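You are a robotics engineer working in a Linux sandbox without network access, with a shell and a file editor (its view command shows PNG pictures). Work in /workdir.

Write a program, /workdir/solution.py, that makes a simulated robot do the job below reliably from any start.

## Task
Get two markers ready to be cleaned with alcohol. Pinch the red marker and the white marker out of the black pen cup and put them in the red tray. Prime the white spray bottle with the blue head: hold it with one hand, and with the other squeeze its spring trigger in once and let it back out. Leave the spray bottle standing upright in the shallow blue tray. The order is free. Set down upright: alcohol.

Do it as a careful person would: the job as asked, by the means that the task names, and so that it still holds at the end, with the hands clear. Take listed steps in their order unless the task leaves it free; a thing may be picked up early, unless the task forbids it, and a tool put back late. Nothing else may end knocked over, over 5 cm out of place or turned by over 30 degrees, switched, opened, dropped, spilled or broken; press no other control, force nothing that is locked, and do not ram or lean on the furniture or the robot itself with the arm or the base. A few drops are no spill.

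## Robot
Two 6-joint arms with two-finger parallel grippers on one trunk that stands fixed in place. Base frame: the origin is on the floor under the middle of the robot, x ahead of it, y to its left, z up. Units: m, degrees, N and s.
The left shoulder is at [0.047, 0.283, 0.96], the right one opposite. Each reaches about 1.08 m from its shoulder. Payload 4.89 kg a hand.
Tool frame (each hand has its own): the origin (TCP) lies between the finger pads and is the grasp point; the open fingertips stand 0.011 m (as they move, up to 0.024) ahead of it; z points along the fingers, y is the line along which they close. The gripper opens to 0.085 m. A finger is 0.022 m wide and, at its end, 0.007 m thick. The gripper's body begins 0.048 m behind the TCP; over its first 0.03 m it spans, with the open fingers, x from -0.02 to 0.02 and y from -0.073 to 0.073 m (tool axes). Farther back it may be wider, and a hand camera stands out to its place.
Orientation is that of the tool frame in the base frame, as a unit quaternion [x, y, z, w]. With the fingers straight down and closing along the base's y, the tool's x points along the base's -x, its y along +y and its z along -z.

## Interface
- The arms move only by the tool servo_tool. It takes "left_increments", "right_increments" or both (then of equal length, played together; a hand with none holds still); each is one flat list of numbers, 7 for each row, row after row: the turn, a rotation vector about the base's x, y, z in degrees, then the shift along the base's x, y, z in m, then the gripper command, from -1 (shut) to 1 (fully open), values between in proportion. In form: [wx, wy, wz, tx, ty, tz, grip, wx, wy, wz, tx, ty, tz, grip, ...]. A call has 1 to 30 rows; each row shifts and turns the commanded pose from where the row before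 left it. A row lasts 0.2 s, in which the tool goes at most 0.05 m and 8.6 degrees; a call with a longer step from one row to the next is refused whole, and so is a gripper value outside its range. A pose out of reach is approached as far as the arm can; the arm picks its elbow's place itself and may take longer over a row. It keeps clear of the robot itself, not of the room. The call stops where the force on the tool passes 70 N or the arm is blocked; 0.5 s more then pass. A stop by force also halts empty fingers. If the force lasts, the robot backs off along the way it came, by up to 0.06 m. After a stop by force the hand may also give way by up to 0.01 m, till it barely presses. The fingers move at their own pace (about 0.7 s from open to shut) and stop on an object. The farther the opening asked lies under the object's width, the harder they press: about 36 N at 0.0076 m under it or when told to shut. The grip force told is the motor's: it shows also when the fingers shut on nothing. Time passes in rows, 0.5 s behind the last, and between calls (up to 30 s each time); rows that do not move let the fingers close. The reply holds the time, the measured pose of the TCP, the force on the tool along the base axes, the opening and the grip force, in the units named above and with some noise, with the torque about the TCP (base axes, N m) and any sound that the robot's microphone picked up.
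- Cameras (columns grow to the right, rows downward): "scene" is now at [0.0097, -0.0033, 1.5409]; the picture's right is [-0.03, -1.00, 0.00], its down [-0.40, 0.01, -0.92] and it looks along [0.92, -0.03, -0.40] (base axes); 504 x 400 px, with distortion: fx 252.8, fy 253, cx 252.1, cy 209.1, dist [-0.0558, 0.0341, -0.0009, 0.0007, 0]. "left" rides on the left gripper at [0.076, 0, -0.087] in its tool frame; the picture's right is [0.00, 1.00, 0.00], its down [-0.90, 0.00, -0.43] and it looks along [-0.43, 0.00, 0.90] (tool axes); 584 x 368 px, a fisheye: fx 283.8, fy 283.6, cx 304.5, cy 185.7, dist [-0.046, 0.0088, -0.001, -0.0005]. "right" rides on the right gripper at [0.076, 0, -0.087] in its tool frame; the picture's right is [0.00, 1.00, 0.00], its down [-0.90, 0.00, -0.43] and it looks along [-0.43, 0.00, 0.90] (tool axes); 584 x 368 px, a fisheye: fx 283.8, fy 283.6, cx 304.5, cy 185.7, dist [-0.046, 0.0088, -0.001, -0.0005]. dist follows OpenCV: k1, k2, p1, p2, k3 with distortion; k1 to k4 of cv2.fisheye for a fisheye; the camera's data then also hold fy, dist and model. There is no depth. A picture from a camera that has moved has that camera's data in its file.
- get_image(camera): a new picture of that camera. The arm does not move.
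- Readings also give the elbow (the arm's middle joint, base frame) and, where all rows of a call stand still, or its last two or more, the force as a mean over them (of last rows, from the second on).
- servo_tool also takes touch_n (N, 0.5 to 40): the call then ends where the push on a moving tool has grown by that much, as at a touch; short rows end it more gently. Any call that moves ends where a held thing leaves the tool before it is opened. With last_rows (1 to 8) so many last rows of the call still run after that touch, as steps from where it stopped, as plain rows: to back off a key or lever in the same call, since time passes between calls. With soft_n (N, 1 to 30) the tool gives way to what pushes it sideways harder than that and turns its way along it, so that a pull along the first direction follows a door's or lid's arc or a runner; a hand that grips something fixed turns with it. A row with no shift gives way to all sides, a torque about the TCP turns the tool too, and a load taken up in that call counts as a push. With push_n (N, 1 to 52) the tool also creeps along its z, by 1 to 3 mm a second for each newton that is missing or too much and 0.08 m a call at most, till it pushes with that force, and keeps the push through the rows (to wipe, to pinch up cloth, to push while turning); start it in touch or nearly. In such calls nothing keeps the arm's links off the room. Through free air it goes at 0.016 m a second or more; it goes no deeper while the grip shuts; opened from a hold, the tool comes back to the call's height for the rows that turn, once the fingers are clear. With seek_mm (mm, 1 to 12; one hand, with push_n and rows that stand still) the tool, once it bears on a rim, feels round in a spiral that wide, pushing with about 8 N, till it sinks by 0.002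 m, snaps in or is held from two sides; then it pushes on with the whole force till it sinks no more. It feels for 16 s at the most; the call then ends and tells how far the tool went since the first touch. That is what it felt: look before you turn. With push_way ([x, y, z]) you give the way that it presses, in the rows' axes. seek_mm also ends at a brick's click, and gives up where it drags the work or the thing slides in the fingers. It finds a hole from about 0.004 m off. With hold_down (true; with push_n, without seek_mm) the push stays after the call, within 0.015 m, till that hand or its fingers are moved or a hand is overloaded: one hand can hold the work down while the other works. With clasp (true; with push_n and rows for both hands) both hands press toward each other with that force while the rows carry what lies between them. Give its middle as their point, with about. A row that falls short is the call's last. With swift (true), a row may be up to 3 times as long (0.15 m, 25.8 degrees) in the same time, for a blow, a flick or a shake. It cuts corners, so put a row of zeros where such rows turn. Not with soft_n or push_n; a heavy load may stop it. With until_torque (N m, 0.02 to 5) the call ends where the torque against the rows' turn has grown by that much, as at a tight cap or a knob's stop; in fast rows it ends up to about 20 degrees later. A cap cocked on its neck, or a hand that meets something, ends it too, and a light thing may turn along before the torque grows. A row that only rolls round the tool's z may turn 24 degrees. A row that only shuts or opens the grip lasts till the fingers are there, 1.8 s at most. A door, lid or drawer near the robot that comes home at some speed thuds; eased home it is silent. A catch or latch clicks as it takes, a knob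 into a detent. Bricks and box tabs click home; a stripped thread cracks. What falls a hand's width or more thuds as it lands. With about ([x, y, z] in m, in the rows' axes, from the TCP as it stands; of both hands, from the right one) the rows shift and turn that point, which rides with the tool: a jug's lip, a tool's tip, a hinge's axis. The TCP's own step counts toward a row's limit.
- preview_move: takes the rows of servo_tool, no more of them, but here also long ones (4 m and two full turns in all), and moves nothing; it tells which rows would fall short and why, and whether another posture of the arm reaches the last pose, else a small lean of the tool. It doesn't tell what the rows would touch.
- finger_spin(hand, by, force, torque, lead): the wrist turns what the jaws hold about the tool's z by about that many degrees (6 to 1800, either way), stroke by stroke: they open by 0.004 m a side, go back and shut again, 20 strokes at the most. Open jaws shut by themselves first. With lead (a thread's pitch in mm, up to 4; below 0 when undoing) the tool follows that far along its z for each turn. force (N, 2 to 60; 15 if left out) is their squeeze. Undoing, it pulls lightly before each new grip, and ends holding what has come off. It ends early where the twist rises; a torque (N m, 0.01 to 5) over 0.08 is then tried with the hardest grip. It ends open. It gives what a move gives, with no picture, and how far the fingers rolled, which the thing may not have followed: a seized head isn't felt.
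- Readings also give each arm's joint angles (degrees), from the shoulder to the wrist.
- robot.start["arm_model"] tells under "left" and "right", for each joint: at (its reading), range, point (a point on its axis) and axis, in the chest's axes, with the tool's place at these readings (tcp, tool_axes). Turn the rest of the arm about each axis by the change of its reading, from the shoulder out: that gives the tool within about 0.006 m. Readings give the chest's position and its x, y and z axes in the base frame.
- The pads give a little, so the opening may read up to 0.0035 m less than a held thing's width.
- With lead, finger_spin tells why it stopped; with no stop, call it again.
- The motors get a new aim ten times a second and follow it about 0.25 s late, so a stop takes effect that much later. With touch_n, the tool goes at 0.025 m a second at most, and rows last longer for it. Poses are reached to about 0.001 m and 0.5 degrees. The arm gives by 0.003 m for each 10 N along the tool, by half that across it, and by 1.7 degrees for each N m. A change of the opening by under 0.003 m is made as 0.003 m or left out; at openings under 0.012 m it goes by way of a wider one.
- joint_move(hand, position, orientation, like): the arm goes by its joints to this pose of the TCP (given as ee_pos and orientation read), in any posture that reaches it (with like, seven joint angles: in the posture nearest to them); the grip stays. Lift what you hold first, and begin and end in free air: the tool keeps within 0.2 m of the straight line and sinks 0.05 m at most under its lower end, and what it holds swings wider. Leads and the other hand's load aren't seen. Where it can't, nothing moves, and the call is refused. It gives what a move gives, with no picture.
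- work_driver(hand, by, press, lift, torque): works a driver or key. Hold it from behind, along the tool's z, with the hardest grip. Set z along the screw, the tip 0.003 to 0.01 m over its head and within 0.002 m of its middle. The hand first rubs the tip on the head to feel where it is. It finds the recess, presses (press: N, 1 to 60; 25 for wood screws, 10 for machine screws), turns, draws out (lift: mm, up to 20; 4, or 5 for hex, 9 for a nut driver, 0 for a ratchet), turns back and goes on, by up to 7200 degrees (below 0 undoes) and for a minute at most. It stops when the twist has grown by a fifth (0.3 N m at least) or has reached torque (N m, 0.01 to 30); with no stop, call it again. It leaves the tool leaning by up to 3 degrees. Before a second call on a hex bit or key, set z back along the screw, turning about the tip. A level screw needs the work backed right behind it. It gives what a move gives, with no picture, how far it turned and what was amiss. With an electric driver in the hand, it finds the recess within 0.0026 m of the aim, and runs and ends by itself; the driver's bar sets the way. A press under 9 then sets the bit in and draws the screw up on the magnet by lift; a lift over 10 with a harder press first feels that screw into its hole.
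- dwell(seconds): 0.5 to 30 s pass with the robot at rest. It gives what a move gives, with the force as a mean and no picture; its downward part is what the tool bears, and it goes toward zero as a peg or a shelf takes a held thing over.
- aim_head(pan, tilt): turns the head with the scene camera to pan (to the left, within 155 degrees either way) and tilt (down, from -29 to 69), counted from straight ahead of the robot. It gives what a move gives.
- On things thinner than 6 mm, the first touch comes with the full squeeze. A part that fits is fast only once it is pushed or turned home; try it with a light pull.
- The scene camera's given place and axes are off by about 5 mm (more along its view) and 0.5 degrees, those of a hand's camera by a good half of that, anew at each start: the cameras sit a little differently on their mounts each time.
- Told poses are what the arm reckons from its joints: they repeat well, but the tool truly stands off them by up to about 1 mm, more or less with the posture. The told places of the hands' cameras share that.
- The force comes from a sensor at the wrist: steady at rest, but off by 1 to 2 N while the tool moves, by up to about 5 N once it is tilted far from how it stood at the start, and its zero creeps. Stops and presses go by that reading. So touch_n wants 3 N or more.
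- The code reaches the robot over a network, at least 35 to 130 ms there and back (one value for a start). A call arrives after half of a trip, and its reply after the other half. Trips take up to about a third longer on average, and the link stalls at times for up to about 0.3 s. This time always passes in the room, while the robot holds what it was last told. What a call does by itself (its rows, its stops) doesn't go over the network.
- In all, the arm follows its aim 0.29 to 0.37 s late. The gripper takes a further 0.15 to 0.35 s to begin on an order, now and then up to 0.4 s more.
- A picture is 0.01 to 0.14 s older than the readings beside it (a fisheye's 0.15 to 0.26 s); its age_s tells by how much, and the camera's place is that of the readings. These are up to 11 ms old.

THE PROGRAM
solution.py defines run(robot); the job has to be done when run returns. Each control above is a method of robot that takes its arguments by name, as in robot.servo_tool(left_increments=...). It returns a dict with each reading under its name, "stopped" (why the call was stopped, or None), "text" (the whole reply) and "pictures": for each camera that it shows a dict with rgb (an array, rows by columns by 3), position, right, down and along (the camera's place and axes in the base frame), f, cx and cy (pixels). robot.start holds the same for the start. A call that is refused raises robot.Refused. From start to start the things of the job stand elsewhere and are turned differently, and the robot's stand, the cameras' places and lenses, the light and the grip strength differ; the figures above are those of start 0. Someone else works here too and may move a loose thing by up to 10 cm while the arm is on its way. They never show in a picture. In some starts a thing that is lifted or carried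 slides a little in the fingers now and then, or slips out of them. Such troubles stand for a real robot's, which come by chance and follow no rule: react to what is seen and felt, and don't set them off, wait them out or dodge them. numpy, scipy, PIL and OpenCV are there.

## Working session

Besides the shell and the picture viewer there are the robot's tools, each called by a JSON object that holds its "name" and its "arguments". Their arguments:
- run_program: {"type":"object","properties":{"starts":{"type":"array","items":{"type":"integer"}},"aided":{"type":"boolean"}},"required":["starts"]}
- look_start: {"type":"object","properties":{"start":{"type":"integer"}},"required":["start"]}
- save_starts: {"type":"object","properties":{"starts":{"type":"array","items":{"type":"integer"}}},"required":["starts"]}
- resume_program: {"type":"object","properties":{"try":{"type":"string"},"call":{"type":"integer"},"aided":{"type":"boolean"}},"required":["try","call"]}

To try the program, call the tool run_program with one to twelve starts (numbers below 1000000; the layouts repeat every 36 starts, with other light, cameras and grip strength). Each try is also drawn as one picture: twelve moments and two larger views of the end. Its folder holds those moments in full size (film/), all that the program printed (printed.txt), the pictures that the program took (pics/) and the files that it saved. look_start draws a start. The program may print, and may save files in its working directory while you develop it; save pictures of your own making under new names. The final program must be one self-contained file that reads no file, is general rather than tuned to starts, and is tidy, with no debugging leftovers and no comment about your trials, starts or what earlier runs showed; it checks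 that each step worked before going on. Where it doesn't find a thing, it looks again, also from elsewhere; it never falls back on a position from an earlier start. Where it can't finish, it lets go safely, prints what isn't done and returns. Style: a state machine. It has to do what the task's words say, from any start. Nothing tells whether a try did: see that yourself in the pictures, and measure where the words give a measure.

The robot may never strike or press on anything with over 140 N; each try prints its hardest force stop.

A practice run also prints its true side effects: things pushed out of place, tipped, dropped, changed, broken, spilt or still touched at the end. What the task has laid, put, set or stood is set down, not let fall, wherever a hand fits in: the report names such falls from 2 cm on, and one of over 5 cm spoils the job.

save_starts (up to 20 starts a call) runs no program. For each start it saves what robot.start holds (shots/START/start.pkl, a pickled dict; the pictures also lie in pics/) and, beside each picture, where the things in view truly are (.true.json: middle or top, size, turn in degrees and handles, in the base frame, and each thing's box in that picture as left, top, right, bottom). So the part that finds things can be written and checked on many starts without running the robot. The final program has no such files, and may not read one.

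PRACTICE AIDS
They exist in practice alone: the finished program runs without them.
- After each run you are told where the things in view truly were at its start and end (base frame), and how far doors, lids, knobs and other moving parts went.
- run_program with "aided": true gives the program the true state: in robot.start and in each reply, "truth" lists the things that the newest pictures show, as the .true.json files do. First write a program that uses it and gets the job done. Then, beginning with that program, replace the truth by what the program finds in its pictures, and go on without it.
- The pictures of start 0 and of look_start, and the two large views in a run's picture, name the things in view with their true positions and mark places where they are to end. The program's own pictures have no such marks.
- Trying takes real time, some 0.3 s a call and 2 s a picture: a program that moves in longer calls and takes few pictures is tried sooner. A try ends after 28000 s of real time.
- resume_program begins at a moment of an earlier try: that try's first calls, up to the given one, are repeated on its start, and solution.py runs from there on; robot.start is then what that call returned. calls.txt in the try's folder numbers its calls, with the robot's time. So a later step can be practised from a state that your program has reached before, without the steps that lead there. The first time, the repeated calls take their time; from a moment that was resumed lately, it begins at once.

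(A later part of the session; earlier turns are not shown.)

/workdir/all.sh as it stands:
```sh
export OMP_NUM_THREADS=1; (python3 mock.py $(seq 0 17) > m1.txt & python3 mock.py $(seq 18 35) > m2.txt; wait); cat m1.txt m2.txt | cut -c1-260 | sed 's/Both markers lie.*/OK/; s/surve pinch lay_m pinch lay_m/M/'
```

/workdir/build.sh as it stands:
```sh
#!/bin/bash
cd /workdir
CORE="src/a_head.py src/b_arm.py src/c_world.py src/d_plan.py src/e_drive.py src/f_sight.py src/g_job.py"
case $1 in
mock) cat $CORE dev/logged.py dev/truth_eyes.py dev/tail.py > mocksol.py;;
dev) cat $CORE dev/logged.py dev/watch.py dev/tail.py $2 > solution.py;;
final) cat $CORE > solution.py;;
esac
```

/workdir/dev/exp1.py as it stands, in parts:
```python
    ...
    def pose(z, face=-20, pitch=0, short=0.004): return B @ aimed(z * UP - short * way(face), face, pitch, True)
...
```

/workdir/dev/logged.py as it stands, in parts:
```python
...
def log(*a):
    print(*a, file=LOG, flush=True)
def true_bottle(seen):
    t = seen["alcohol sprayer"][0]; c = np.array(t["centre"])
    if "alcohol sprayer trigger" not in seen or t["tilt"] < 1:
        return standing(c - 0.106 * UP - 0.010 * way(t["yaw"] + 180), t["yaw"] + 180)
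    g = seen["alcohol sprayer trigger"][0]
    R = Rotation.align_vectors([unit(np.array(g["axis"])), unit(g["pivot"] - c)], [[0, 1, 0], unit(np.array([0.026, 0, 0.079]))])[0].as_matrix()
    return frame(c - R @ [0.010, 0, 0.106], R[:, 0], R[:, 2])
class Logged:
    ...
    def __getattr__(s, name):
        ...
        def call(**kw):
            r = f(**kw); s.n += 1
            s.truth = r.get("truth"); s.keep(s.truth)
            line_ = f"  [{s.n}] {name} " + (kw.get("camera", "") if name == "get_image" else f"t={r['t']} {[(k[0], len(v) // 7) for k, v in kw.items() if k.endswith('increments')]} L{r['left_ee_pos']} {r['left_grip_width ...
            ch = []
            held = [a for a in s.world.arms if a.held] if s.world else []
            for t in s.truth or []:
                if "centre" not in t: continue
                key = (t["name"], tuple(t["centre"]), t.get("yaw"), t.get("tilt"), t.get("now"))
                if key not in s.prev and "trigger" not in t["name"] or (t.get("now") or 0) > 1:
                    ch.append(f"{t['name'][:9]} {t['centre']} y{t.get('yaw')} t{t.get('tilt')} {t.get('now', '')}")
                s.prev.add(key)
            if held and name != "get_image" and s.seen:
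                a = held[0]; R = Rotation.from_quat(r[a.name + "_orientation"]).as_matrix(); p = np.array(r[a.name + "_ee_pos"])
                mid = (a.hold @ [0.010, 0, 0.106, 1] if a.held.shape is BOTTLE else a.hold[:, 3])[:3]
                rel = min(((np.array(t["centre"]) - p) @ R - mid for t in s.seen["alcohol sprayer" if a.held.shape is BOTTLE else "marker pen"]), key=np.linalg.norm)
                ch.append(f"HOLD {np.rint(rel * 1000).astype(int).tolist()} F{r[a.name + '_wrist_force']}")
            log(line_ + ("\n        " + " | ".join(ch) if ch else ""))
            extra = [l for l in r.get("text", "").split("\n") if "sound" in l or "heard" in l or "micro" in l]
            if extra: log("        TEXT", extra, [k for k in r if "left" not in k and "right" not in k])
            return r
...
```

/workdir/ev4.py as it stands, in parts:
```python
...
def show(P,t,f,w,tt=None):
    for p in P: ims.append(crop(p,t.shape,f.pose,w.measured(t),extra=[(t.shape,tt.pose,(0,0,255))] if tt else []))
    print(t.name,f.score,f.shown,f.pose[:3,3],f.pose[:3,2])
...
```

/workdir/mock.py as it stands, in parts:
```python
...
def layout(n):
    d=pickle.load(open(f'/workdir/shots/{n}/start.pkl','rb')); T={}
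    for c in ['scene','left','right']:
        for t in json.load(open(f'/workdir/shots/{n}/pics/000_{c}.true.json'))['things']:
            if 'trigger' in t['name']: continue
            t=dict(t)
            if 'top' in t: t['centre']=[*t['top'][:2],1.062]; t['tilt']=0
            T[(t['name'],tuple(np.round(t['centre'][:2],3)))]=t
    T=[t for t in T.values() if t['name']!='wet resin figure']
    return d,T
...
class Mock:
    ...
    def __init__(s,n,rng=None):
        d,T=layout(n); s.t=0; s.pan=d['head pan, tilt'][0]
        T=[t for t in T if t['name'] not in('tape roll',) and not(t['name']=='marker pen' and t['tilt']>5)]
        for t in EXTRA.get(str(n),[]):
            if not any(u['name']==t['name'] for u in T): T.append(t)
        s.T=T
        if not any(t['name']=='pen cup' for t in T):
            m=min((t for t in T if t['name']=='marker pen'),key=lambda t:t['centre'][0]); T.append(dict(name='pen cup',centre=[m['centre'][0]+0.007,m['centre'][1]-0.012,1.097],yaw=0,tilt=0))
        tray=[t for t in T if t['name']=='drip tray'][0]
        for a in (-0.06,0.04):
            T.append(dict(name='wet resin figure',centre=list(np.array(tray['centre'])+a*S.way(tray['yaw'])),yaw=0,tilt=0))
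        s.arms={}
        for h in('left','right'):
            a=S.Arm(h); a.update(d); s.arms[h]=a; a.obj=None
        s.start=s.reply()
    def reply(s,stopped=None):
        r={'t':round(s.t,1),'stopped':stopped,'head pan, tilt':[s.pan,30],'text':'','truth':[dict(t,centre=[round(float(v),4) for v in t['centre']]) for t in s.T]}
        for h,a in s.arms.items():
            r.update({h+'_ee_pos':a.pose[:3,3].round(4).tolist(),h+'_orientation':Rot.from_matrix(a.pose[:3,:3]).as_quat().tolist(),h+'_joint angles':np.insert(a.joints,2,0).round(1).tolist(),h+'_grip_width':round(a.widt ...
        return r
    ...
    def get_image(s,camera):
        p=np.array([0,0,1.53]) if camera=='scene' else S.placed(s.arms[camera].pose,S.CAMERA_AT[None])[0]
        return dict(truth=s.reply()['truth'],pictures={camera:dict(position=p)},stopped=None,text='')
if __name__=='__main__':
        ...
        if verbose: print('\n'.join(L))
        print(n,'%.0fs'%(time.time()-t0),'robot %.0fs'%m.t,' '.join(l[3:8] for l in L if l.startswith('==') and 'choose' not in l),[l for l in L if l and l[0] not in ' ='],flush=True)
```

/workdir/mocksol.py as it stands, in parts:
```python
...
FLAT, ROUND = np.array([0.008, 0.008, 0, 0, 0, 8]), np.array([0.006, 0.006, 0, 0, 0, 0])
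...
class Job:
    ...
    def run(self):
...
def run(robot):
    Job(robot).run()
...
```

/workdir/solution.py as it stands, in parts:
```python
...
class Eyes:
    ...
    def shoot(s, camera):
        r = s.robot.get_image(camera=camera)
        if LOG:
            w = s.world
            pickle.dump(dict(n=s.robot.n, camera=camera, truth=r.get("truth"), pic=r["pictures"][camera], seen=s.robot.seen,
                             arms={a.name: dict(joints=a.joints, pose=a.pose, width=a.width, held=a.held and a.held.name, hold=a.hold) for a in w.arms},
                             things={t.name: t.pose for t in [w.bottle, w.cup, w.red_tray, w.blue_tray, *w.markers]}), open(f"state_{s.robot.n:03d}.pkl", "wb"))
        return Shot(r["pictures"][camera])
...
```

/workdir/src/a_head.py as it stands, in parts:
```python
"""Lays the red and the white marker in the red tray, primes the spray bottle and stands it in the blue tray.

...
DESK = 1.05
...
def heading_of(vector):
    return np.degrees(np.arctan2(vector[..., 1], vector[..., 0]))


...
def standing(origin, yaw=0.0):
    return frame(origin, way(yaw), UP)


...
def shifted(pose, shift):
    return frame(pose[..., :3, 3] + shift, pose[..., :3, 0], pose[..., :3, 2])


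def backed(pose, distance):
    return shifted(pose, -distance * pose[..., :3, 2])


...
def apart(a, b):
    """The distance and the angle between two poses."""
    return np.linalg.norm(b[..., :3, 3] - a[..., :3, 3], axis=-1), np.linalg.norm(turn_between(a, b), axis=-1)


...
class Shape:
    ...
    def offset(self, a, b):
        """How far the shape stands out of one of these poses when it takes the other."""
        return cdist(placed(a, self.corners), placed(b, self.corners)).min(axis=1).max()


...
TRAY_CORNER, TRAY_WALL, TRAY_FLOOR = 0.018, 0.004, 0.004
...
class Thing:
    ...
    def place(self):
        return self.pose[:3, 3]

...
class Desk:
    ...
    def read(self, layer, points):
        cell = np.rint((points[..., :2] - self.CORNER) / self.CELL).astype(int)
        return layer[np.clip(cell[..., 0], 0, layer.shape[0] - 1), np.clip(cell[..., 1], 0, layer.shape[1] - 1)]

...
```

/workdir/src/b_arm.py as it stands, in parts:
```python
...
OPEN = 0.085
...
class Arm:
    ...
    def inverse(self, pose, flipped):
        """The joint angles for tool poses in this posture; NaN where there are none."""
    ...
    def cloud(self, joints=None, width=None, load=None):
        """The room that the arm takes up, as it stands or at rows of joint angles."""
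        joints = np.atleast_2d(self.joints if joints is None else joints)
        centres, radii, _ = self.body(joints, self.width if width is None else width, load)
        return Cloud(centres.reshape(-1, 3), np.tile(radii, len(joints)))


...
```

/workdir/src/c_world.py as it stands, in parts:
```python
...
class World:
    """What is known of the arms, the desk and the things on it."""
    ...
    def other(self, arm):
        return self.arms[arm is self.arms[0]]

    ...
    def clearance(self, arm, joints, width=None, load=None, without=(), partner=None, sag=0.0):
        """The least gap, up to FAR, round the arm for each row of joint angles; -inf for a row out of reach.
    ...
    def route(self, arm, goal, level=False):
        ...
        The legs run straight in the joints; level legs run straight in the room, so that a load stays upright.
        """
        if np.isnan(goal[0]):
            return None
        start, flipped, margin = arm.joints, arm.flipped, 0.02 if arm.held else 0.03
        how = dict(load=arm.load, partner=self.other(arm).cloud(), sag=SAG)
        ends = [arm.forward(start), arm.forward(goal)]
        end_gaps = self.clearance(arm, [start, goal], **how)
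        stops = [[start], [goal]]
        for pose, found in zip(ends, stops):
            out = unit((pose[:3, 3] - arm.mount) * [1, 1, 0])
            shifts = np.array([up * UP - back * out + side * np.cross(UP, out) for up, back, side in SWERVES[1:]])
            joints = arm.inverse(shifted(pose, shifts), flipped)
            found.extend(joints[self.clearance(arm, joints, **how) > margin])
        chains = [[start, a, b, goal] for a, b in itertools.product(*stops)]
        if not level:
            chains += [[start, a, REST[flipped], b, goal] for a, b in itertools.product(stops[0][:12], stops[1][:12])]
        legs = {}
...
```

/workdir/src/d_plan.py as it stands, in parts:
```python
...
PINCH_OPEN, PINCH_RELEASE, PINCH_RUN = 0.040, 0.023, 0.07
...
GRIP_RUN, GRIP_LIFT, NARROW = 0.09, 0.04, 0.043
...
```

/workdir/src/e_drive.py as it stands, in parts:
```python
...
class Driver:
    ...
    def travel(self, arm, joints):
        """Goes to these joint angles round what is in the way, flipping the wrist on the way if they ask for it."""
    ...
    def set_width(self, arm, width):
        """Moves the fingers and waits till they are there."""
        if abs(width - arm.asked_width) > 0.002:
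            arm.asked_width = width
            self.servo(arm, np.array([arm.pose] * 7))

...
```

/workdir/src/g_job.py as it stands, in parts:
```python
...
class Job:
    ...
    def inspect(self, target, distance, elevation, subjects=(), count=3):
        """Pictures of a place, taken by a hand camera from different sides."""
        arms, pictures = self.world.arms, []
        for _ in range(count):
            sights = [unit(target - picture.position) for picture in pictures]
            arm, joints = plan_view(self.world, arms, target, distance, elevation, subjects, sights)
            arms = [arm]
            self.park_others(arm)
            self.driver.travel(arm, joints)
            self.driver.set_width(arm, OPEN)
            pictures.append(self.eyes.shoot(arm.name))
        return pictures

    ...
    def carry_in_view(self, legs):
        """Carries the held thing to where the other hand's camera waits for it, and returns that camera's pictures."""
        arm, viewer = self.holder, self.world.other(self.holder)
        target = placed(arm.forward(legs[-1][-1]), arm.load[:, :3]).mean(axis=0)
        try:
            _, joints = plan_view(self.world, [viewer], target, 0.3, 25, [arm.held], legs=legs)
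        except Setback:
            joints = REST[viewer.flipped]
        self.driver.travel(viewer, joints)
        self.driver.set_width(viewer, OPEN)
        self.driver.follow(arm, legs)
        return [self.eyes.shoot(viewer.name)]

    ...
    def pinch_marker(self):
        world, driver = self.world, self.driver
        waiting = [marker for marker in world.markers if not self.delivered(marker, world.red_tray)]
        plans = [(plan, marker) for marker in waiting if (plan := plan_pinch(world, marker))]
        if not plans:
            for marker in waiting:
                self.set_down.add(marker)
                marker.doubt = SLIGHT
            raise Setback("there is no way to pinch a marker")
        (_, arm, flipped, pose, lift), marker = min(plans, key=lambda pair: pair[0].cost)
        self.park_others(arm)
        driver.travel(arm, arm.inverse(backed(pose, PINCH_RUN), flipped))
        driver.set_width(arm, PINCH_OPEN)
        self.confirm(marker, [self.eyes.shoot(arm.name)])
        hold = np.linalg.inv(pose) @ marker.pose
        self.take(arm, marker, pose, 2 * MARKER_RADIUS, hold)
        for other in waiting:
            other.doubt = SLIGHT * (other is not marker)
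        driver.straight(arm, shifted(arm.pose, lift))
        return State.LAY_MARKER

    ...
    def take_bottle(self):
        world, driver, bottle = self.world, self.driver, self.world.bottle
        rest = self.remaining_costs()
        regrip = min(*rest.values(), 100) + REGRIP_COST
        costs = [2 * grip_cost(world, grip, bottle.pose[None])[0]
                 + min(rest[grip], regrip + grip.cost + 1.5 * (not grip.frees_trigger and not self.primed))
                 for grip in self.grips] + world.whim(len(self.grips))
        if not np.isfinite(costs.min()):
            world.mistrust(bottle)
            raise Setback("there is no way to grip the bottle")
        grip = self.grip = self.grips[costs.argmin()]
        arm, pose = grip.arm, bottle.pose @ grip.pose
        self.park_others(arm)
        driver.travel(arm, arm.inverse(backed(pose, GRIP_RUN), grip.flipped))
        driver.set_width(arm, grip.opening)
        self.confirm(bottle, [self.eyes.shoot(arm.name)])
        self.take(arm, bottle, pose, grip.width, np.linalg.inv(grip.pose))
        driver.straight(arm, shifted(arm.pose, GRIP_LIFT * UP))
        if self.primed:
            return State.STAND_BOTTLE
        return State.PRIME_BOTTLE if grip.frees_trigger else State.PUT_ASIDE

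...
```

```bash
cd /workdir && cat > ed.py <<'EOF'
class F:
    def __init__(s,p): s.p='/workdir/'+p; s.s=open(s.p).read()
    def sub(s,old,new):
        assert s.s.count(old)==1,(s.s.count(old),old)
        s.s=s.s.replace(old,new); return s
    def cut(s,a,b,new):
        assert s.s.count(a)==1,(s.s.count(a),a)
        i=s.s.index(a); j=s.s.index(b,i) if b else len(s.s); s.s=s.s[:i]+new+s.s[j:]; return s
    def __enter__(s): return s
    def __exit__(s,t,*a):
        if t is None: open(s.p,'w').write(s.s)
EOF
python3 - <<'EOF'
from ed import F
with F('src/g_job.py') as f:
    f.sub('''            self.driver.travel(arm, joints)
            self.driver.set_width(arm, OPEN)
''','''            self.driver.set_width(arm, OPEN)
            self.driver.travel(arm, joints)
''')
    f.sub('''        self.driver.travel(viewer, joints)
        self.driver.set_width(viewer, OPEN)
''','''        self.driver.set_width(viewer, OPEN)
        self.driver.travel(viewer, joints)
''')
    f.sub('''        driver.travel(arm, arm.inverse(backed(pose, PINCH_RUN), flipped))
        driver.set_width(arm, PINCH_OPEN)
''','''        driver.set_width(arm, PINCH_OPEN)
        driver.travel(arm, arm.inverse(backed(pose, PINCH_RUN), flipped))
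''')
    f.sub('''        driver.travel(arm, arm.inverse(backed(pose, GRIP_RUN), grip.flipped))
        driver.set_width(arm, grip.opening)
''','''        driver.set_width(arm, grip.opening)
        driver.travel(arm, arm.inverse(backed(pose, GRIP_RUN), grip.flipped))
''')
with F('src/c_world.py') as f:
    f.sub('''        stops = [[start], [goal]]
''','''        if end_gaps[1] < -0.002:
            return None
        stops = [[start], [goal]]
''')
with F('mock.py') as f:
    f.sub("and 'choose' not in l)","and l[3:8] not in('choos','measu','surve','searc'))")
EOF
sed -i "s/s\/surve pinch lay_m pinch lay_m\/M\//s\/pinch lay_m pinch lay_m\/M\/; s\/'SIDE \/\/g; s\/', \/ \/g/; s/cut -c1-260/cut -c1-330/" all.sh; ./build.sh mock; time bash all.sh
```

```text
sed: -e expression #1, char 62: unterminated 's' command
all.sh: line 1: s/, / /g: No such file or directory

real	4m21.964s
user	7m44.916s
sys	0m7.438s
```

```bash
cd /workdir && cat > all.sh <<'EOF'
export OMP_NUM_THREADS=1; (python3 mock.py $(seq 0 17) > m1.txt & python3 mock.py $(seq 18 35) > m2.txt; wait); bash show.sh
EOF
cat > show.sh <<'EOF'
cat m1.txt m2.txt | sed "s/'Both markers lie.*/OK/; s/pinch lay_m pinch lay_m/M/; s/'SIDE //g; s/', / /g; s/take_ prime/TP/" | cut -c1-330
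EOF
bash show.sh
```

```text
0 10s robot 387s M TP stand finis [0.63/0.88 0.63/0.97 0.22/0.85 0.62/0.92 OK
1 10s robot 401s M TP stand finis [0.48/0.96 0.63/0.90 0.22/0.85 0.37/0.87 OK
2 12s robot 457s M take_ put_a TP stand finis [0.38/0.79 0.48/0.91 0.29/0.92 0.22/0.85 0.29/0.92 OK
3 19s robot 438s M TP stand put_a take_ stand finis [0.48/0.84 0.48/0.69 0.22/0.85 0.29/0.94 0.62/0.83 OK
4 13s robot 463s M take_ put_a recov TP stand finis [0.37/0.88 0.48/0.95 0.29/0.93 'SETBACK there is no clear way for the left arm 'SURVEY: there is no clear way for the left arm 0.22/0.85 0.47/0.60 OK
5 20s robot 492s M take_ put_a TP stand put_a take_ stand finis [0.38/0.95 0.48/0.95 0.29/0.96 0.22/0.85 0.29/0.93 0.62/0.61 OK
6 22s robot 534s M take_ put_a TP stand put_a take_ stand finis [0.30/0.81 0.30/0.81 0.29/0.92 0.22/0.85 0.29/0.94 0.62/0.88 OK
7 11s robot 437s M take_ put_a TP stand finis [0.48/0.84 0.48/0.84 0.29/0.93 0.22/0.85 0.47/0.91 OK
8 10s robot 370s M TP stand finis [0.48/0.39 0.63/0.35 0.22/0.85 0.36/0.88 OK
9 18s robot 455s M TP stand put_a take_ stand finis [0.63/0.48 0.63/0.66 0.22/0.85 0.29/0.86 0.62/0.78 OK
10 14s robot 445s M take_ put_a TP stand finis [0.30/0.84 0.38/0.93 0.37/0.92 0.23/0.86 0.37/0.76 OK
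11 13s robot 459s M take_ put_a TP stand finis [0.38/0.59 0.63/0.59 0.30/0.98 0.22/0.85 0.37/0.83 OK
12 19s robot 518s M take_ put_a TP stand put_a take_ stand finis [0.38/0.85 0.48/0.76 0.47/0.49 0.22/0.85 0.29/0.94 1.26/0.10 OK
13 13s robot 467s M take_ put_a TP stand finis [0.63/0.61 0.63/0.72 0.29/0.97 0.22/0.85 0.29/0.82 OK
14 10s robot 354s M TP stand finis [0.63/0.70 0.63/0.75 0.22/0.85 0.47/0.66 OK
15 17s robot 448s M TP stand put_a take_ stand finis [0.48/0.65 0.63/0.41 0.22/0.85 0.29/0.93 0.47/0.87 OK
16 18s robot 458s M TP stand put_a take_ stand finis [0.48/0.76 0.63/0.76 0.22/0.85 0.29/0.94 0.47/0.79 OK
17 9s robot 365s M TP stand finis [0.63/0.94 0.63/0.79 0.22/0.85 0.47/0.88 OK
18 24s robot 453s M TP stand put_a take_ stand finis [0.48/0.87 0.63/0.81 0.23/0.86 0.29/0.94 0.47/0.84 OK
19 11s robot 462s M take_ put_a TP stand finis [0.48/0.69 0.63/0.47 0.29/0.93 0.22/0.85 0.47/0.84 OK
20 13s robot 460s M take_ put_a TP stand finis [0.48/0.91 0.63/0.89 0.37/0.89 0.22/0.85 0.48/0.81 OK
21 12s robot 464s M take_ put_a TP stand finis [0.48/0.96 0.63/0.96 0.29/0.93 0.22/0.85 0.47/0.91 OK
22 9s robot 381s M TP stand finis [0.63/0.61 0.48/0.81 0.22/0.85 0.47/0.83 OK
23 12s robot 486s M take_ put_a TP stand finis [0.63/0.55 0.63/0.55 0.29/0.92 0.23/0.86 0.63/0.70 OK
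24 11s robot 372s M TP stand finis [0.63/0.43 0.63/0.51 0.22/0.85 0.29/0.92 OK
25 12s robot 463s M take_ put_a TP stand finis [0.37/0.83 0.63/0.87 0.36/0.91 0.22/0.85 0.37/0.82 OK
26 11s robot 460s M take_ put_a TP stand finis [0.63/0.64 0.63/0.64 0.29/0.93 0.22/0.85 0.47/0.69 OK
27 13s robot 459s M take_ put_a TP stand finis [0.37/0.78 0.48/0.78 0.36/0.82 0.22/0.85 0.36/0.83 OK
28 11s robot 470s M take_ put_a TP stand finis [0.63/0.75 0.63/0.75 0.37/0.93 0.22/0.85 0.29/0.85 OK
29 18s robot 463s M TP stand put_a take_ stand finis [0.48/0.91 0.63/0.79 0.22/0.85 0.29/0.93 0.48/0.96 OK
30 12s robot 483s M take_ put_a TP stand finis [0.63/0.48 0.63/0.48 0.63/0.64 0.22/0.85 0.36/0.85 OK
31 10s robot 379s M TP stand finis [0.63/0.47 0.63/0.47 0.22/0.85 0.47/0.64 OK
32 12s robot 385s M TP stand finis [0.63/0.43 0.63/0.45 0.23/0.86 0.62/0.91 OK
33 12s robot 499s M take_ put_a TP stand finis [0.63/0.23 0.63/0.32 0.37/0.93 0.23/0.86 0.37/0.80 OK
34 17s robot 446s M TP stand put_a take_ stand finis [0.48/0.85 0.63/0.85 0.22/0.85 0.29/0.94 0.63/0.81 OK
35 13s robot 488s M take_ put_a TP stand finis [0.63/0.58 0.63/0.58 0.36/0.93 0.22/0.85 0.37/0.83 OK
```

```bash
cd /workdir && cat > dev/watch.py <<'EOF'
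# ---- development only: what the eyes measure, against the truth where it is told
def true_of(seen, thing, w):
    if not seen: return None
    try:
        def foot(t, z=DESK): return standing(np.array([*t["centre"][:2], z]), t["yaw"])
        if thing is w.bottle: return true_bottle(seen)
        if thing is w.red_tray: return foot(seen["red tray"][0])
        if thing is w.blue_tray: return foot(seen["drip tray"][0])
        if thing is w.cup: return standing(foot(seen["pen cup"][0])[:3, 3])
        t = min(seen["marker pen" if thing in w.markers else "wet resin figure"], key=lambda t: np.linalg.norm(t["centre"] - thing.place))
        if thing in w.markers: return shifted(thing.pose, np.array(t["centre"]) - thing.place)
        return foot(t, DESK + TRAY_FLOOR)
    except Exception as e: return None
_Eyes = Eyes
class Eyes(_Eyes):
    def tell(s, what, thing, fit=None):
        if thing.pose is None: return log("  *", what, thing.name, "none")
        t = true_of(s.robot.seen, thing, s.world); e = ""
        if t is not None: e = f"ERR {np.rint(1000 * (thing.place - t[:3, 3])).astype(int).tolist()} off {1000 * thing.shape.offset(thing.pose, t):.0f}"
        log("  *", what, thing.name, thing.place.round(3).tolist(), f"z{thing.pose[:3, 2].round(2).tolist()} y{heading_of(thing.pose[:3, 0]):.0f}", f"{fit.score:.2f}/{fit.shown:.2f}" if fit else "-", e)
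    def shoot(s, camera):
        picture = super().shoot(camera); w = s.world
        pickle.dump(dict(n=s.robot.n, camera=camera, truth=s.robot.truth, pic=s.robot.reply["pictures"][camera], seen=s.robot.seen, mount=picture.mount.offset,
                         arms={a.name: dict(joints=a.joints, pose=a.pose, width=a.width, held=a.held and a.held.name, hold=a.hold) for a in w.arms},
                         things={t.name: t.pose for t in [*w.fixtures, *w.markers]}, doubts={t.name: t.doubt for t in [*w.fixtures, *w.markers]}), open(f"state_{s.robot.n:03d}.pkl", "wb"))
        return picture
    def fit(s, *a, **k):
        s.last = super().fit(*a, **k); s.all = getattr(s, "all", []) + [s.last]; return s.last
    def find(s, *a, **k):
        s.found = super().find(*a, **k); return s.found
    def locate(s, thing, pictures): super().locate(thing, pictures); s.tell("locate", thing, s.found)
    def measure(s, thing, pictures):
        super().measure(thing, pictures); s.tell("measure", thing, s.found)
        if thing is s.world.blue_tray:
            for f in s.world.figures: s.tell("measure", f, s.fit(f, pictures, ROUND))
    def has_moved(s, thing, pictures, tolerance):
        r = super().has_moved(thing, pictures, tolerance)
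        if r or tolerance < 0.03: log("  * moved?", thing.name, r, f"{s.last.score:.2f}/{s.last.shown:.2f} d{1000 * apart(s.last.pose, thing.pose)[0]:.0f}")
        return r
    def measure_hold(s, arm, pictures):
        s.all = []; r = super().measure_hold(arm, pictures); best = max(s.all[:-1], key=lambda f: f.score * f.shown ** 0.5)
        s.tell(f"hold slide {1000 * r:.0f} here {s.last.score:.2f} best-off {1000 * arm.held.shape.offset(best.pose, arm.held.pose):.0f} dist {np.linalg.norm(pictures[0].position - arm.held.middle):.2f}", arm.held, best)
        return r
EOF
sed -i 's/r = f(\*\*kw); s.n += 1/r = s.reply = f(**kw); s.n += 1/' dev/logged.py
cat > t4.py <<'EOF'
import mock,numpy as np,io,contextlib,sys
S=mock.S
orig=S.World.route
def route(s,arm,goal,level=False):
    r=orig(s,arm,goal,level)
    if r is None:
        how=dict(load=arm.load, partner=s.other(arm).cloud(), sag=S.SAG)
        print('NOROUTE',arm.name,arm.joints.round(),goal.round(),s.clearance(arm,[arm.joints,goal],**how),arm.pose[:3,3],s.other(arm).pose[:3,3],s.other(arm).joints.round(),s.bottle.place,file=sys.stderr)
    return r
S.World.route=route
with contextlib.redirect_stdout(io.StringIO()): S.run(mock.Mock(int(sys.argv[1])))
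EOF
OMP_NUM_THREADS=1 python3 t4.py 4
```

```text
NOROUTE left [ 37.  36.  73. 177. 140.  17.] [-15. -10.  45.  35.  90.   0.] [0.01802537 0.04918053] [ 0.7299 -0.0242  1.2099] [ 0.3371 -0.3555  1.4577] [-15. -10.  45.  35.  90.  -0.] [ 8.19995555e-01 -4.70857294e-05  1.05120000e+00]
```

```bash
cd /workdir && ls && cat build.sh && wc -l src/* dev/* && cat src/a_head.py src/b_arm.py
```

```text
R.pkl
R0.pkl
R1.pkl
all.sh
build.sh
cal.py
cal0.pkl
cal1.pkl
cal2.py
col.py
dev
ds.py
ed.py
ev1.py
ev2.py
ev3.py
ev4.py
ev5.py
ev6.py
ev7.py
ev8.py
ev9.py
explib.py
extra.json
grips.py
gw.py
holds.py
kin.py
m1.txt
m2.txt
mock.py
mocksol.py
mont.py
moved.py
pics
pr.py
rep.py
runs
samples.pkl
shots
show.sh
solution.py
src
src_v1
start0
summ.py
t.py
t2.py
t3.py
t4.py
v
vis.py
vl.py
#!/bin/bash
cd /workdir
CORE="src/a_head.py src/b_arm.py src/c_world.py src/d_plan.py src/e_drive.py src/f_sight.py src/g_job.py"
case $1 in
mock) cat $CORE dev/logged.py dev/truth_eyes.py dev/tail.py > mocksol.py;;
dev) cat $CORE dev/logged.py dev/watch.py dev/tail.py $2 > solution.py;;
final) cat $CORE > solution.py;;
esac
  270 src/a_head.py
  146 src/b_arm.py
  150 src/c_world.py
  302 src/d_plan.py
  127 src/e_drive.py
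  343 src/f_sight.py
  361 src/g_job.py
   17 dev/exp1.py
   52 dev/logged.py
   19 dev/tail.py
   38 dev/truth_eyes.py
   43 dev/watch.py
 1868 total
"""Lays the red and the white marker in the red tray, primes the spray bottle and stands it in the blue tray.

The head camera finds the things roughly; the hand cameras measure them by fitting their outlines. Every move is
planned on a model of the arms and of what stands on the desk. The job itself is the state machine in Job.
Units are m, degrees and N; a pose is a 4 x 4 matrix in the base frame.
"""
import copy
import itertools
from collections import namedtuple
from contextlib import suppress
from enum import Enum, auto
from functools import cached_property

import cv2
import numpy as np
from scipy import ndimage, optimize
from scipy.spatial.distance import cdist
from scipy.spatial.transform import Rotation, Slerp

DESK = 1.05
UP = np.array([0.0, 0.0, 1.0])


class Setback(Exception):
    """A step did not work out; the job takes stock and goes on."""


# ---------------------------------------------------------------- geometry

def unit(vector):
    return vector / np.maximum(np.linalg.norm(vector, axis=-1, keepdims=True), 1e-12)


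def dot(a, b):
    return np.sum(a * b, axis=-1)


def triple(x, y, z):
    return np.stack(np.broadcast_arrays(x, y, z), axis=-1).astype(float)


def way(heading, pitch=0.0):
    """The direction with this heading that points down by pitch."""
    heading, pitch = np.radians(heading), np.radians(pitch)
    return triple(np.cos(heading) * np.cos(pitch), np.sin(heading) * np.cos(pitch), -np.sin(pitch))


def heading_of(vector):
    return np.degrees(np.arctan2(vector[..., 1], vector[..., 0]))


def frame(origin, x, z):
    origin, x, z = np.broadcast_arrays(origin, x, z)
    pose = np.zeros(origin.shape[:-1] + (4, 4))
    pose[..., :3, :] = np.stack([x, np.cross(z, x), z, origin], axis=-1)
    pose[..., 3, 3] = 1.0
    return pose


def standing(origin, yaw=0.0):
    return frame(origin, way(yaw), UP)


def aimed(origin, heading, pitch, camera_up):
    """A tool pose whose fingers close along a level line."""
    return frame(origin, way(heading, pitch - 90.0) * (1 if camera_up else -1), way(heading, pitch))


def twist(steps):
    """Poses for rows of a shift and a rotation vector."""
    axes = Rotation.from_rotvec(steps[..., 3:], degrees=True).as_matrix()
    return frame(steps[..., :3], axes[..., 0], axes[..., 2])


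def shifted(pose, shift):
    return frame(pose[..., :3, 3] + shift, pose[..., :3, 0], pose[..., :3, 2])


def backed(pose, distance):
    return shifted(pose, -distance * pose[..., :3, 2])


def placed(pose, points):
    return points @ np.swapaxes(pose[..., :3, :3], -1, -2) + pose[..., None, :3, 3]


def turn_between(a, b):
    return Rotation.from_matrix(b[..., :3, :3] @ np.swapaxes(a[..., :3, :3], -1, -2)).as_rotvec(degrees=True)


def apart(a, b):
    """The distance and the angle between two poses."""
    return np.linalg.norm(b[..., :3, 3] - a[..., :3, 3], axis=-1), np.linalg.norm(turn_between(a, b), axis=-1)


def line(a, b, spacing=0.012):
    """Poses on the straight way from a to b."""
    distance, angle = apart(a, b)
    share = np.linspace(0, 1, int(max(distance / spacing, angle / 4)) + 2)[:, None]
    axes = Rotation.from_rotvec(share * turn_between(a, b), degrees=True).as_matrix() @ a[:3, :3]
    return frame(a[:3, 3] + share * (b[:3, 3] - a[:3, 3]), axes[:, :, 0], axes[:, :, 2])


def combinations(*values):
    return [grid.ravel() for grid in np.meshgrid(*values, indexing="ij")]


def balls(xs, ys, zs, radius):
    return np.column_stack(combinations(xs, ys, zs, [radius]))


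def rim_distance(points, half, corner):
    """Signed distance, seen from above, from a rounded rectangle about the origin."""
    over = np.abs(points[..., :2]) - np.asarray(half) + corner
    return np.linalg.norm(np.maximum(over, 0), axis=-1) + np.minimum(over.max(axis=-1), 0) - corner


def ring(half, corner, z, x=0.0):
    """Points round a level rounded rectangle."""
    out = way(np.arange(9, 360, 18.0))
    return corner * out + np.sign(out) * [half[0] - corner, half[1] - corner, 0] + [x, 0, z]


# ---------------------------------------------------------------- the things

Prism = namedtuple("Prism", "half corner low high x wall", defaults=(0.0, None))
Part = namedtuple("Part", "colour corners probes")


class Shape:
    """Prisms to keep clear of, convex parts that show in one colour, and balls that stand for it in the hand."""

    def __init__(self, prisms, parts=(), load=None):
        self.prisms, self.parts, self.load = prisms, parts, load
        self.corners = np.vstack([ring(p.half, p.corner, z, p.x) for p in prisms for z in (p.low, p.high)])

    def offset(self, a, b):
        """How far the shape stands out of one of these poses when it takes the other."""
        return cdist(placed(a, self.corners), placed(b, self.corners)).min(axis=1).max()


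def rod(radius, low, high, wall=None):
    return Prism((radius, radius), radius, low, high, wall=wall)


def turned(*profile):
    """The corners of a round part, from pairs of radius and height."""
    return np.vstack([ring((radius, radius), radius, z) for radius, z in profile])


def boxed(half, corner, *profile):
    """The corners of a part with a rounded rectangle for a plan, from pairs of inset and height."""
    return np.vstack([ring(np.subtract(half, inset), max(corner - inset, 0.002), z) for inset, z in profile])


def slab(outline, half_width):
    return np.array([(x, y, z) for x, z in outline for y in (-half_width, half_width)])


def marker_shape(colour):
    return Shape([rod(MARKER_RADIUS, -MARKER_HALF, MARKER_HALF)],
                 [Part(colour, turned((0.0064, -MARKER_HALF), (0.0064, MARKER_HALF)), 72)],
                 balls([0], [0], np.linspace(-0.069, 0.069, 24), MARKER_RADIUS))


def tray_shape(colour, half, height):
    return Shape([Prism(half, TRAY_CORNER, 0, height, wall=TRAY_WALL)],
                 [Part(colour, boxed(half, TRAY_CORNER, (0.003, 0), (0, height)), 64)])


MARKER_RADIUS, MARKER_HALF = 0.007, 0.075
CUP_RADIUS, CUP_HEIGHT = 0.045, 0.095
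BODY_HALF, BODY_CORNER, NECK_RADIUS = (0.033, 0.025), 0.007, 0.015
FIGURE_RADIUS, FIGURE_HEIGHT = 0.017, 0.052
RED_HALF, BLUE_HALF = (0.100, 0.065), (0.120, 0.070)
TRAY_CORNER, TRAY_WALL, TRAY_FLOOR = 0.018, 0.004, 0.004

# A marker's origin is its middle and its z runs along it. The other things have theirs in the middle of the foot.
CUP = Shape([rod(CUP_RADIUS, 0, CUP_HEIGHT, wall=0.004)],
            [Part("black", turned((CUP_RADIUS, 0), (CUP_RADIUS, CUP_HEIGHT)), 48)])
FIGURE = Shape([rod(FIGURE_RADIUS, 0, FIGURE_HEIGHT)],
               [Part("grey", turned((0.017, 0), (0.017, 0.005), (0.009, 0.015)), 24),
                Part("grey", turned((0.0135, 0.035), (0.0135, 0.048)), 16)])
TRUNK = Shape([Prism((0.14, 0.14), 0.08, 0, 1.65)])
# The bottle's x runs toward the nozzle.
BOTTLE = Shape([Prism(BODY_HALF, BODY_CORNER, 0, 0.103), rod(NECK_RADIUS, 0.1, 0.18),
                Prism((0.050, 0.012), 0.002, 0.179, 0.212, 0.009), Prism((0.011, 0.012), 0.002, 0.168, 0.18, -0.029),
                Prism((0.006, 0.007), 0.002, 0.142, 0.186, 0.041)],
               [Part("blue", slab([(-0.033, 0.200), (-0.024, 0.209), (0.042, 0.212), (0.045, 0.209), (0.045, 0.190),
                                   (0.012, 0.181), (-0.017, 0.179), (-0.038, 0.179)], 0.012), 48),
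                Part("blue", slab([(-0.040, 0.170), (-0.037, 0.168), (-0.017, 0.179), (-0.033, 0.200)], 0.012), 12),
                Part("white", boxed(BODY_HALF, BODY_CORNER, (0.003, 0), (0, 0.005), (0, 0.09), (0.006, 0.102)), 32),
                Part("white", turned((NECK_RADIUS, 0.124), (NECK_RADIUS, 0.167)), 12)],
               np.vstack([balls([-0.022, 0, 0.022], [-0.014, 0.014], [0.012, 0.04, 0.065, 0.09], 0.013),
                          balls([0], [0], [0.125, 0.155], 0.018), balls([0.041], [0], [0.15, 0.17], 0.008),
                          balls([-0.025, 0, 0.025, 0.045], [0], [0.195], 0.019)]))


class Thing:
    """A thing on the desk. Its pose is None while it is not found, and its doubt tells how far off that may be."""

    def __init__(self, name, shape, pose=None, doubt=0.0):
        self.name, self.shape, self.pose, self.doubt = name, shape, pose, doubt
        self.misses = []

    @property
    def measured(self):
        return self.pose is not None and not self.doubt

    @property
    def place(self):
        return self.pose[:3, 3]

    @property
    def middle(self):
        return np.mean(self.bounds(), axis=0)

    @property
    def upright(self):
        return self.pose[2, 2] > 0.99

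    @property
    def lowest(self):
        return self.bounds()[0][2] + self.doubt

    def local(self, points):
        return (points - self.place) @ self.pose[:3, :3]

    def bounds(self):
        corners = placed(self.pose, self.shape.corners)
        return corners.min(axis=0) - self.doubt, corners.max(axis=0) + self.doubt

    def surrounds(self, points):
        """Which points lie, seen from above, within the rim of this tray or cup."""
        return self.pose is not None and rim_distance(self.local(points), *self.shape.prisms[0][:2]) < 0

    def distance(self, points):
        points = self.local(points)
        nearest = np.inf
        for prism in self.shape.prisms:
            side = rim_distance(points - [prism.x, 0, 0], prism.half, prism.corner)
            if prism.wall:
                side = np.abs(side + prism.wall / 2) - prism.wall / 2
            end = np.maximum(prism.low - points[..., 2], points[..., 2] - prism.high)
            outside = np.hypot(np.maximum(side, 0), np.maximum(end, 0))
            nearest = np.minimum(nearest, outside + np.minimum(np.maximum(side, end), 0))
        return nearest - self.doubt


class Desk:
    """A map of the desk: its edge, the bare wood, and the rest of its top, where low clutter may lie."""
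    CELL, CLUTTER = 0.01, 0.025
    CORNER = np.array([-0.5, -1.6])
    POINTS = triple(*np.meshgrid(CORNER[0] + CELL * np.arange(210), CORNER[1] + CELL * np.arange(320),
                                 indexing="ij"), DESK)

    def __init__(self, top, bare):
        self.beyond = self.CELL * (ndimage.distance_transform_edt(~top) - ndimage.distance_transform_edt(top))
        self.room = self.CELL * ndimage.distance_transform_edt(bare)
        self.clutter = self.CLUTTER * ndimage.binary_dilation(~bare & (self.beyond < -0.02), iterations=4)

    def read(self, layer, points):
        cell = np.rint((points[..., :2] - self.CORNER) / self.CELL).astype(int)
        return layer[np.clip(cell[..., 0], 0, layer.shape[0] - 1), np.clip(cell[..., 1], 0, layer.shape[1] - 1)]

    def distance(self, points, wary=False):
        beyond, above = self.read(self.beyond, points), points[..., 2] - DESK - wary * self.read(self.clutter, points)
        return np.where(beyond > 0, np.hypot(beyond, np.maximum(above, 0)), above)


# ---------------------------------------------------------------- the arms

OPEN = 0.085
MOUNT = np.array([0.06, 0.42, 0.96])
UPPER_ARM, FOREARM, SIDE_STEP, WRIST, HAND = 0.425, 0.392, 0.134, 0.100, 0.242
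JOINT_RANGE = np.array([[-120, 120], [-60, 100], [10, 155], [-62, 268], [-155, 155], [-171, 171]], float)
WRIST_LOCK = 12.0
CAMERA_AT, CAMERA_TILT = np.array([0.076, 0.0, -0.087]), 25.5
HEAD_HEIGHT = 1.53
PAD_BALLS, INNER_BALLS = 30, 18

# An arm has two postures. With the wrist flipped, the hand lies level close over the desk, its camera on top.
REST = {False: np.array([-15.0, -10, 45, 35, 90, 0]), True: np.array([-15.0, -10, 60, -40, -90, 0])}
GATE = {False: np.array([-35.0, -10, 60, 0, 25, 0]), True: np.array([-35.0, -10, 60, 0, -25, 0])}


def fingertip(width):
    """How far the fingertips stand ahead of the TCP at this opening."""
    return np.sqrt(0.0571 ** 2 - (width / 2 - 0.005) ** 2) - 0.032


def hand_balls(width):
    """Balls that fill the hand, in the tool frame: fingers, palm, camera and barrel."""
    tip, sides = fingertip(width), np.array([-1, 1])
    knuckle = np.array([0.050 + 0.13 * width, -0.068 - 0.2 * width])
    links = np.linspace([width / 2 + 0.013, tip - 0.045], knuckle, 4)
    return np.vstack([balls([-0.007, 0, 0.007], sides * (width / 2 + 0.004), tip - np.linspace(0.004, 0.034, 5), 0.004),
                      *[balls([-0.009, 0.009], sides * y, [z], 0.011) for y, z in links],
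                      balls([0], [-0.03, 0, 0.03], [-0.068, -0.092], 0.020),
                      [[0.082, 0, -0.102, 0.023], [0.052, 0, -0.117, 0.014]],
                      balls([0], [0], np.linspace(-0.262, -0.128, 6), 0.044)])


def strain(joints):
    """A cost that grows toward a stretched elbow, a locked wrist and the ends of the joints' ranges."""
    room = np.minimum(joints - JOINT_RANGE[:, 0], JOINT_RANGE[:, 1] - joints)
    room = np.concatenate([room, np.abs(joints[..., 4:5]) - WRIST_LOCK], axis=-1)
    return np.nan_to_num(np.sum(np.maximum(1 - room / 20, 0) ** 2, axis=-1), nan=np.inf)


class Cloud:
    """An obstacle made of balls."""

    def __init__(self, centres, radii):
        self.centres, self.radii = centres, radii

    def bounds(self):
        return (self.centres - self.radii[:, None]).min(axis=0), (self.centres + self.radii[:, None]).max(axis=0)

    def distance(self, points):
        return (cdist(points, self.centres) - self.radii).min(axis=1)


class Arm:
    """The model and the last readings of one arm. The right arm is the mirror image of the left."""

    def __init__(self, name):
        self.name = name
        self.mirror = np.array([1.0, 1.0 if name == "left" else -1.0, 1.0])
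        self.mount = MOUNT * self.mirror
        self.joints = self.pose = self.width = self.squeeze = self.force = None
        self.asked_width = OPEN
        self.held = self.hold = self.held_width = None

    def update(self, reply):
        reading = {key[len(self.name) + 1:]: value for key, value in reply.items() if key.startswith(self.name)}
        axes = Rotation.from_quat(reading["orientation"]).as_matrix()
        self.pose = frame(np.array(reading["ee_pos"]), axes[:, 0], axes[:, 2])
        self.joints = np.delete(reading["joint angles"], 2)
        self.width, self.squeeze = reading["grip_width"], reading["grip_force"]
        self.force = np.array(reading.get("mean force", reading["wrist_force"]))
        if self.held:
            self.held.pose = self.pose @ self.hold

    @property
    def flipped(self):
        return bool(self.joints[4] < 0)

    @property
    def load(self):
        return load_balls(self.held.shape, self.hold) if self.held else None

    def chain(self, joints):
        """The tool pose, and the links as (from, to, radius, number of balls), for rows of joint angles."""
        swing, lean, bend, tip, side, roll = np.moveaxis(np.asarray(joints, float), -1, 0)
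        across = way(90 - swing)
        upper, fore, link, down = (way(-swing, angle) for angle in
                                   (lean - 90, lean + bend - 90, lean + bend - tip, lean + bend - tip + 90))
        side, roll = np.radians(side)[..., None], np.radians(roll)[..., None]
        z = np.sin(side) * down - np.cos(side) * across
        x = np.sin(roll) * np.cross(z, link) - np.cos(roll) * link
        elbow = MOUNT + UPPER_ARM * upper
        end = elbow + FOREARM * fore
        wrist = end - SIDE_STEP * across
        links = [(MOUNT + 0.12 * upper - 0.138 * across, elbow - 0.138 * across, 0.056, 7),
                 (elbow - 0.155 * across, elbow - 0.01 * across, 0.062, 4),
                 (elbow - 0.007 * across, end - 0.007 * across, 0.046, 10),
                 (end + 0.012 * across, wrist, 0.047, 5),
                 (wrist - 0.02 * link, wrist + WRIST * link, 0.047, 4)]
        tool = frame((wrist + WRIST * link + HAND * z) * self.mirror, x * self.mirror, z * self.mirror)
        return tool, [(a * self.mirror, b * self.mirror, radius, count) for a, b, radius, count in links]

    def forward(self, joints):
        return self.chain(joints)[0]

    def inverse(self, pose, flipped):
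        """The joint angles for tool poses in this posture; NaN where there are none."""
        x, z, origin = (pose[..., :3, column] * self.mirror for column in (0, 2, 3))
        centre = origin - HAND * z - MOUNT
        sign = -1 if flipped else 1
        with np.errstate(invalid="ignore"):
            heading = heading_of(centre) + np.degrees(np.arcsin(SIDE_STEP / np.hypot(centre[..., 0], centre[..., 1])))
            ahead, across = way(heading), way(heading + 90)
            side = sign * np.arccos(np.clip(-dot(z, across), -1, 1))
            slope = np.degrees(np.arctan2(sign * dot(z, ahead), sign * z[..., 2])) - 180
            link = way(heading, slope)
            wrist = centre - WRIST * link
            out, up = dot(wrist, ahead), wrist[..., 2]
            bend = np.arccos((out ** 2 + up ** 2 - UPPER_ARM ** 2 - FOREARM ** 2) / (2 * UPPER_ARM * FOREARM))
            lean = np.arctan2(out, up) - np.arctan2(FOREARM * np.sin(bend), UPPER_ARM + FOREARM * np.cos(bend))
            tip = (np.degrees(lean + bend) - slope + 77) % 360 - 77
            roll = np.arctan2(dot(x, np.cross(z, link)), -dot(x, link))
            joints = np.stack([-heading, np.degrees(lean), np.degrees(bend), tip, np.degrees(side), np.degrees(roll)], -1)
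            good = np.all((joints > JOINT_RANGE[:, 0]) & (joints < JOINT_RANGE[:, 1]), axis=-1)
            good &= np.abs(joints[..., 4]) > WRIST_LOCK
        return np.where(good[..., None], joints, np.nan)

    def body(self, joints, width, load=None):
        """Centres and radii of the balls that fill the links, the hand and its load, and how many are the links'."""
        tool, links = self.chain(joints)
        hand = hand_balls(width) if load is None else np.vstack([hand_balls(width), load])
        centres = [np.linspace(a, b, count, axis=-2) for a, b, _, count in links]
        radii = np.concatenate([np.full(count, radius) for _, _, radius, count in links])
        return np.concatenate(centres + [placed(tool, hand[:, :3])], axis=-2), np.append(radii, hand[:, 3]), len(radii)

    def cloud(self, joints=None, width=None, load=None):
        """The room that the arm takes up, as it stands or at rows of joint angles."""
        joints = np.atleast_2d(self.joints if joints is None else joints)
        centres, radii, _ = self.body(joints, self.width if width is None else width, load)
        return Cloud(centres.reshape(-1, 3), np.tile(radii, len(joints)))


def load_balls(shape, hold):
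    return np.column_stack([placed(hold, shape.load[:, :3]), shape.load[:, 3]])
```

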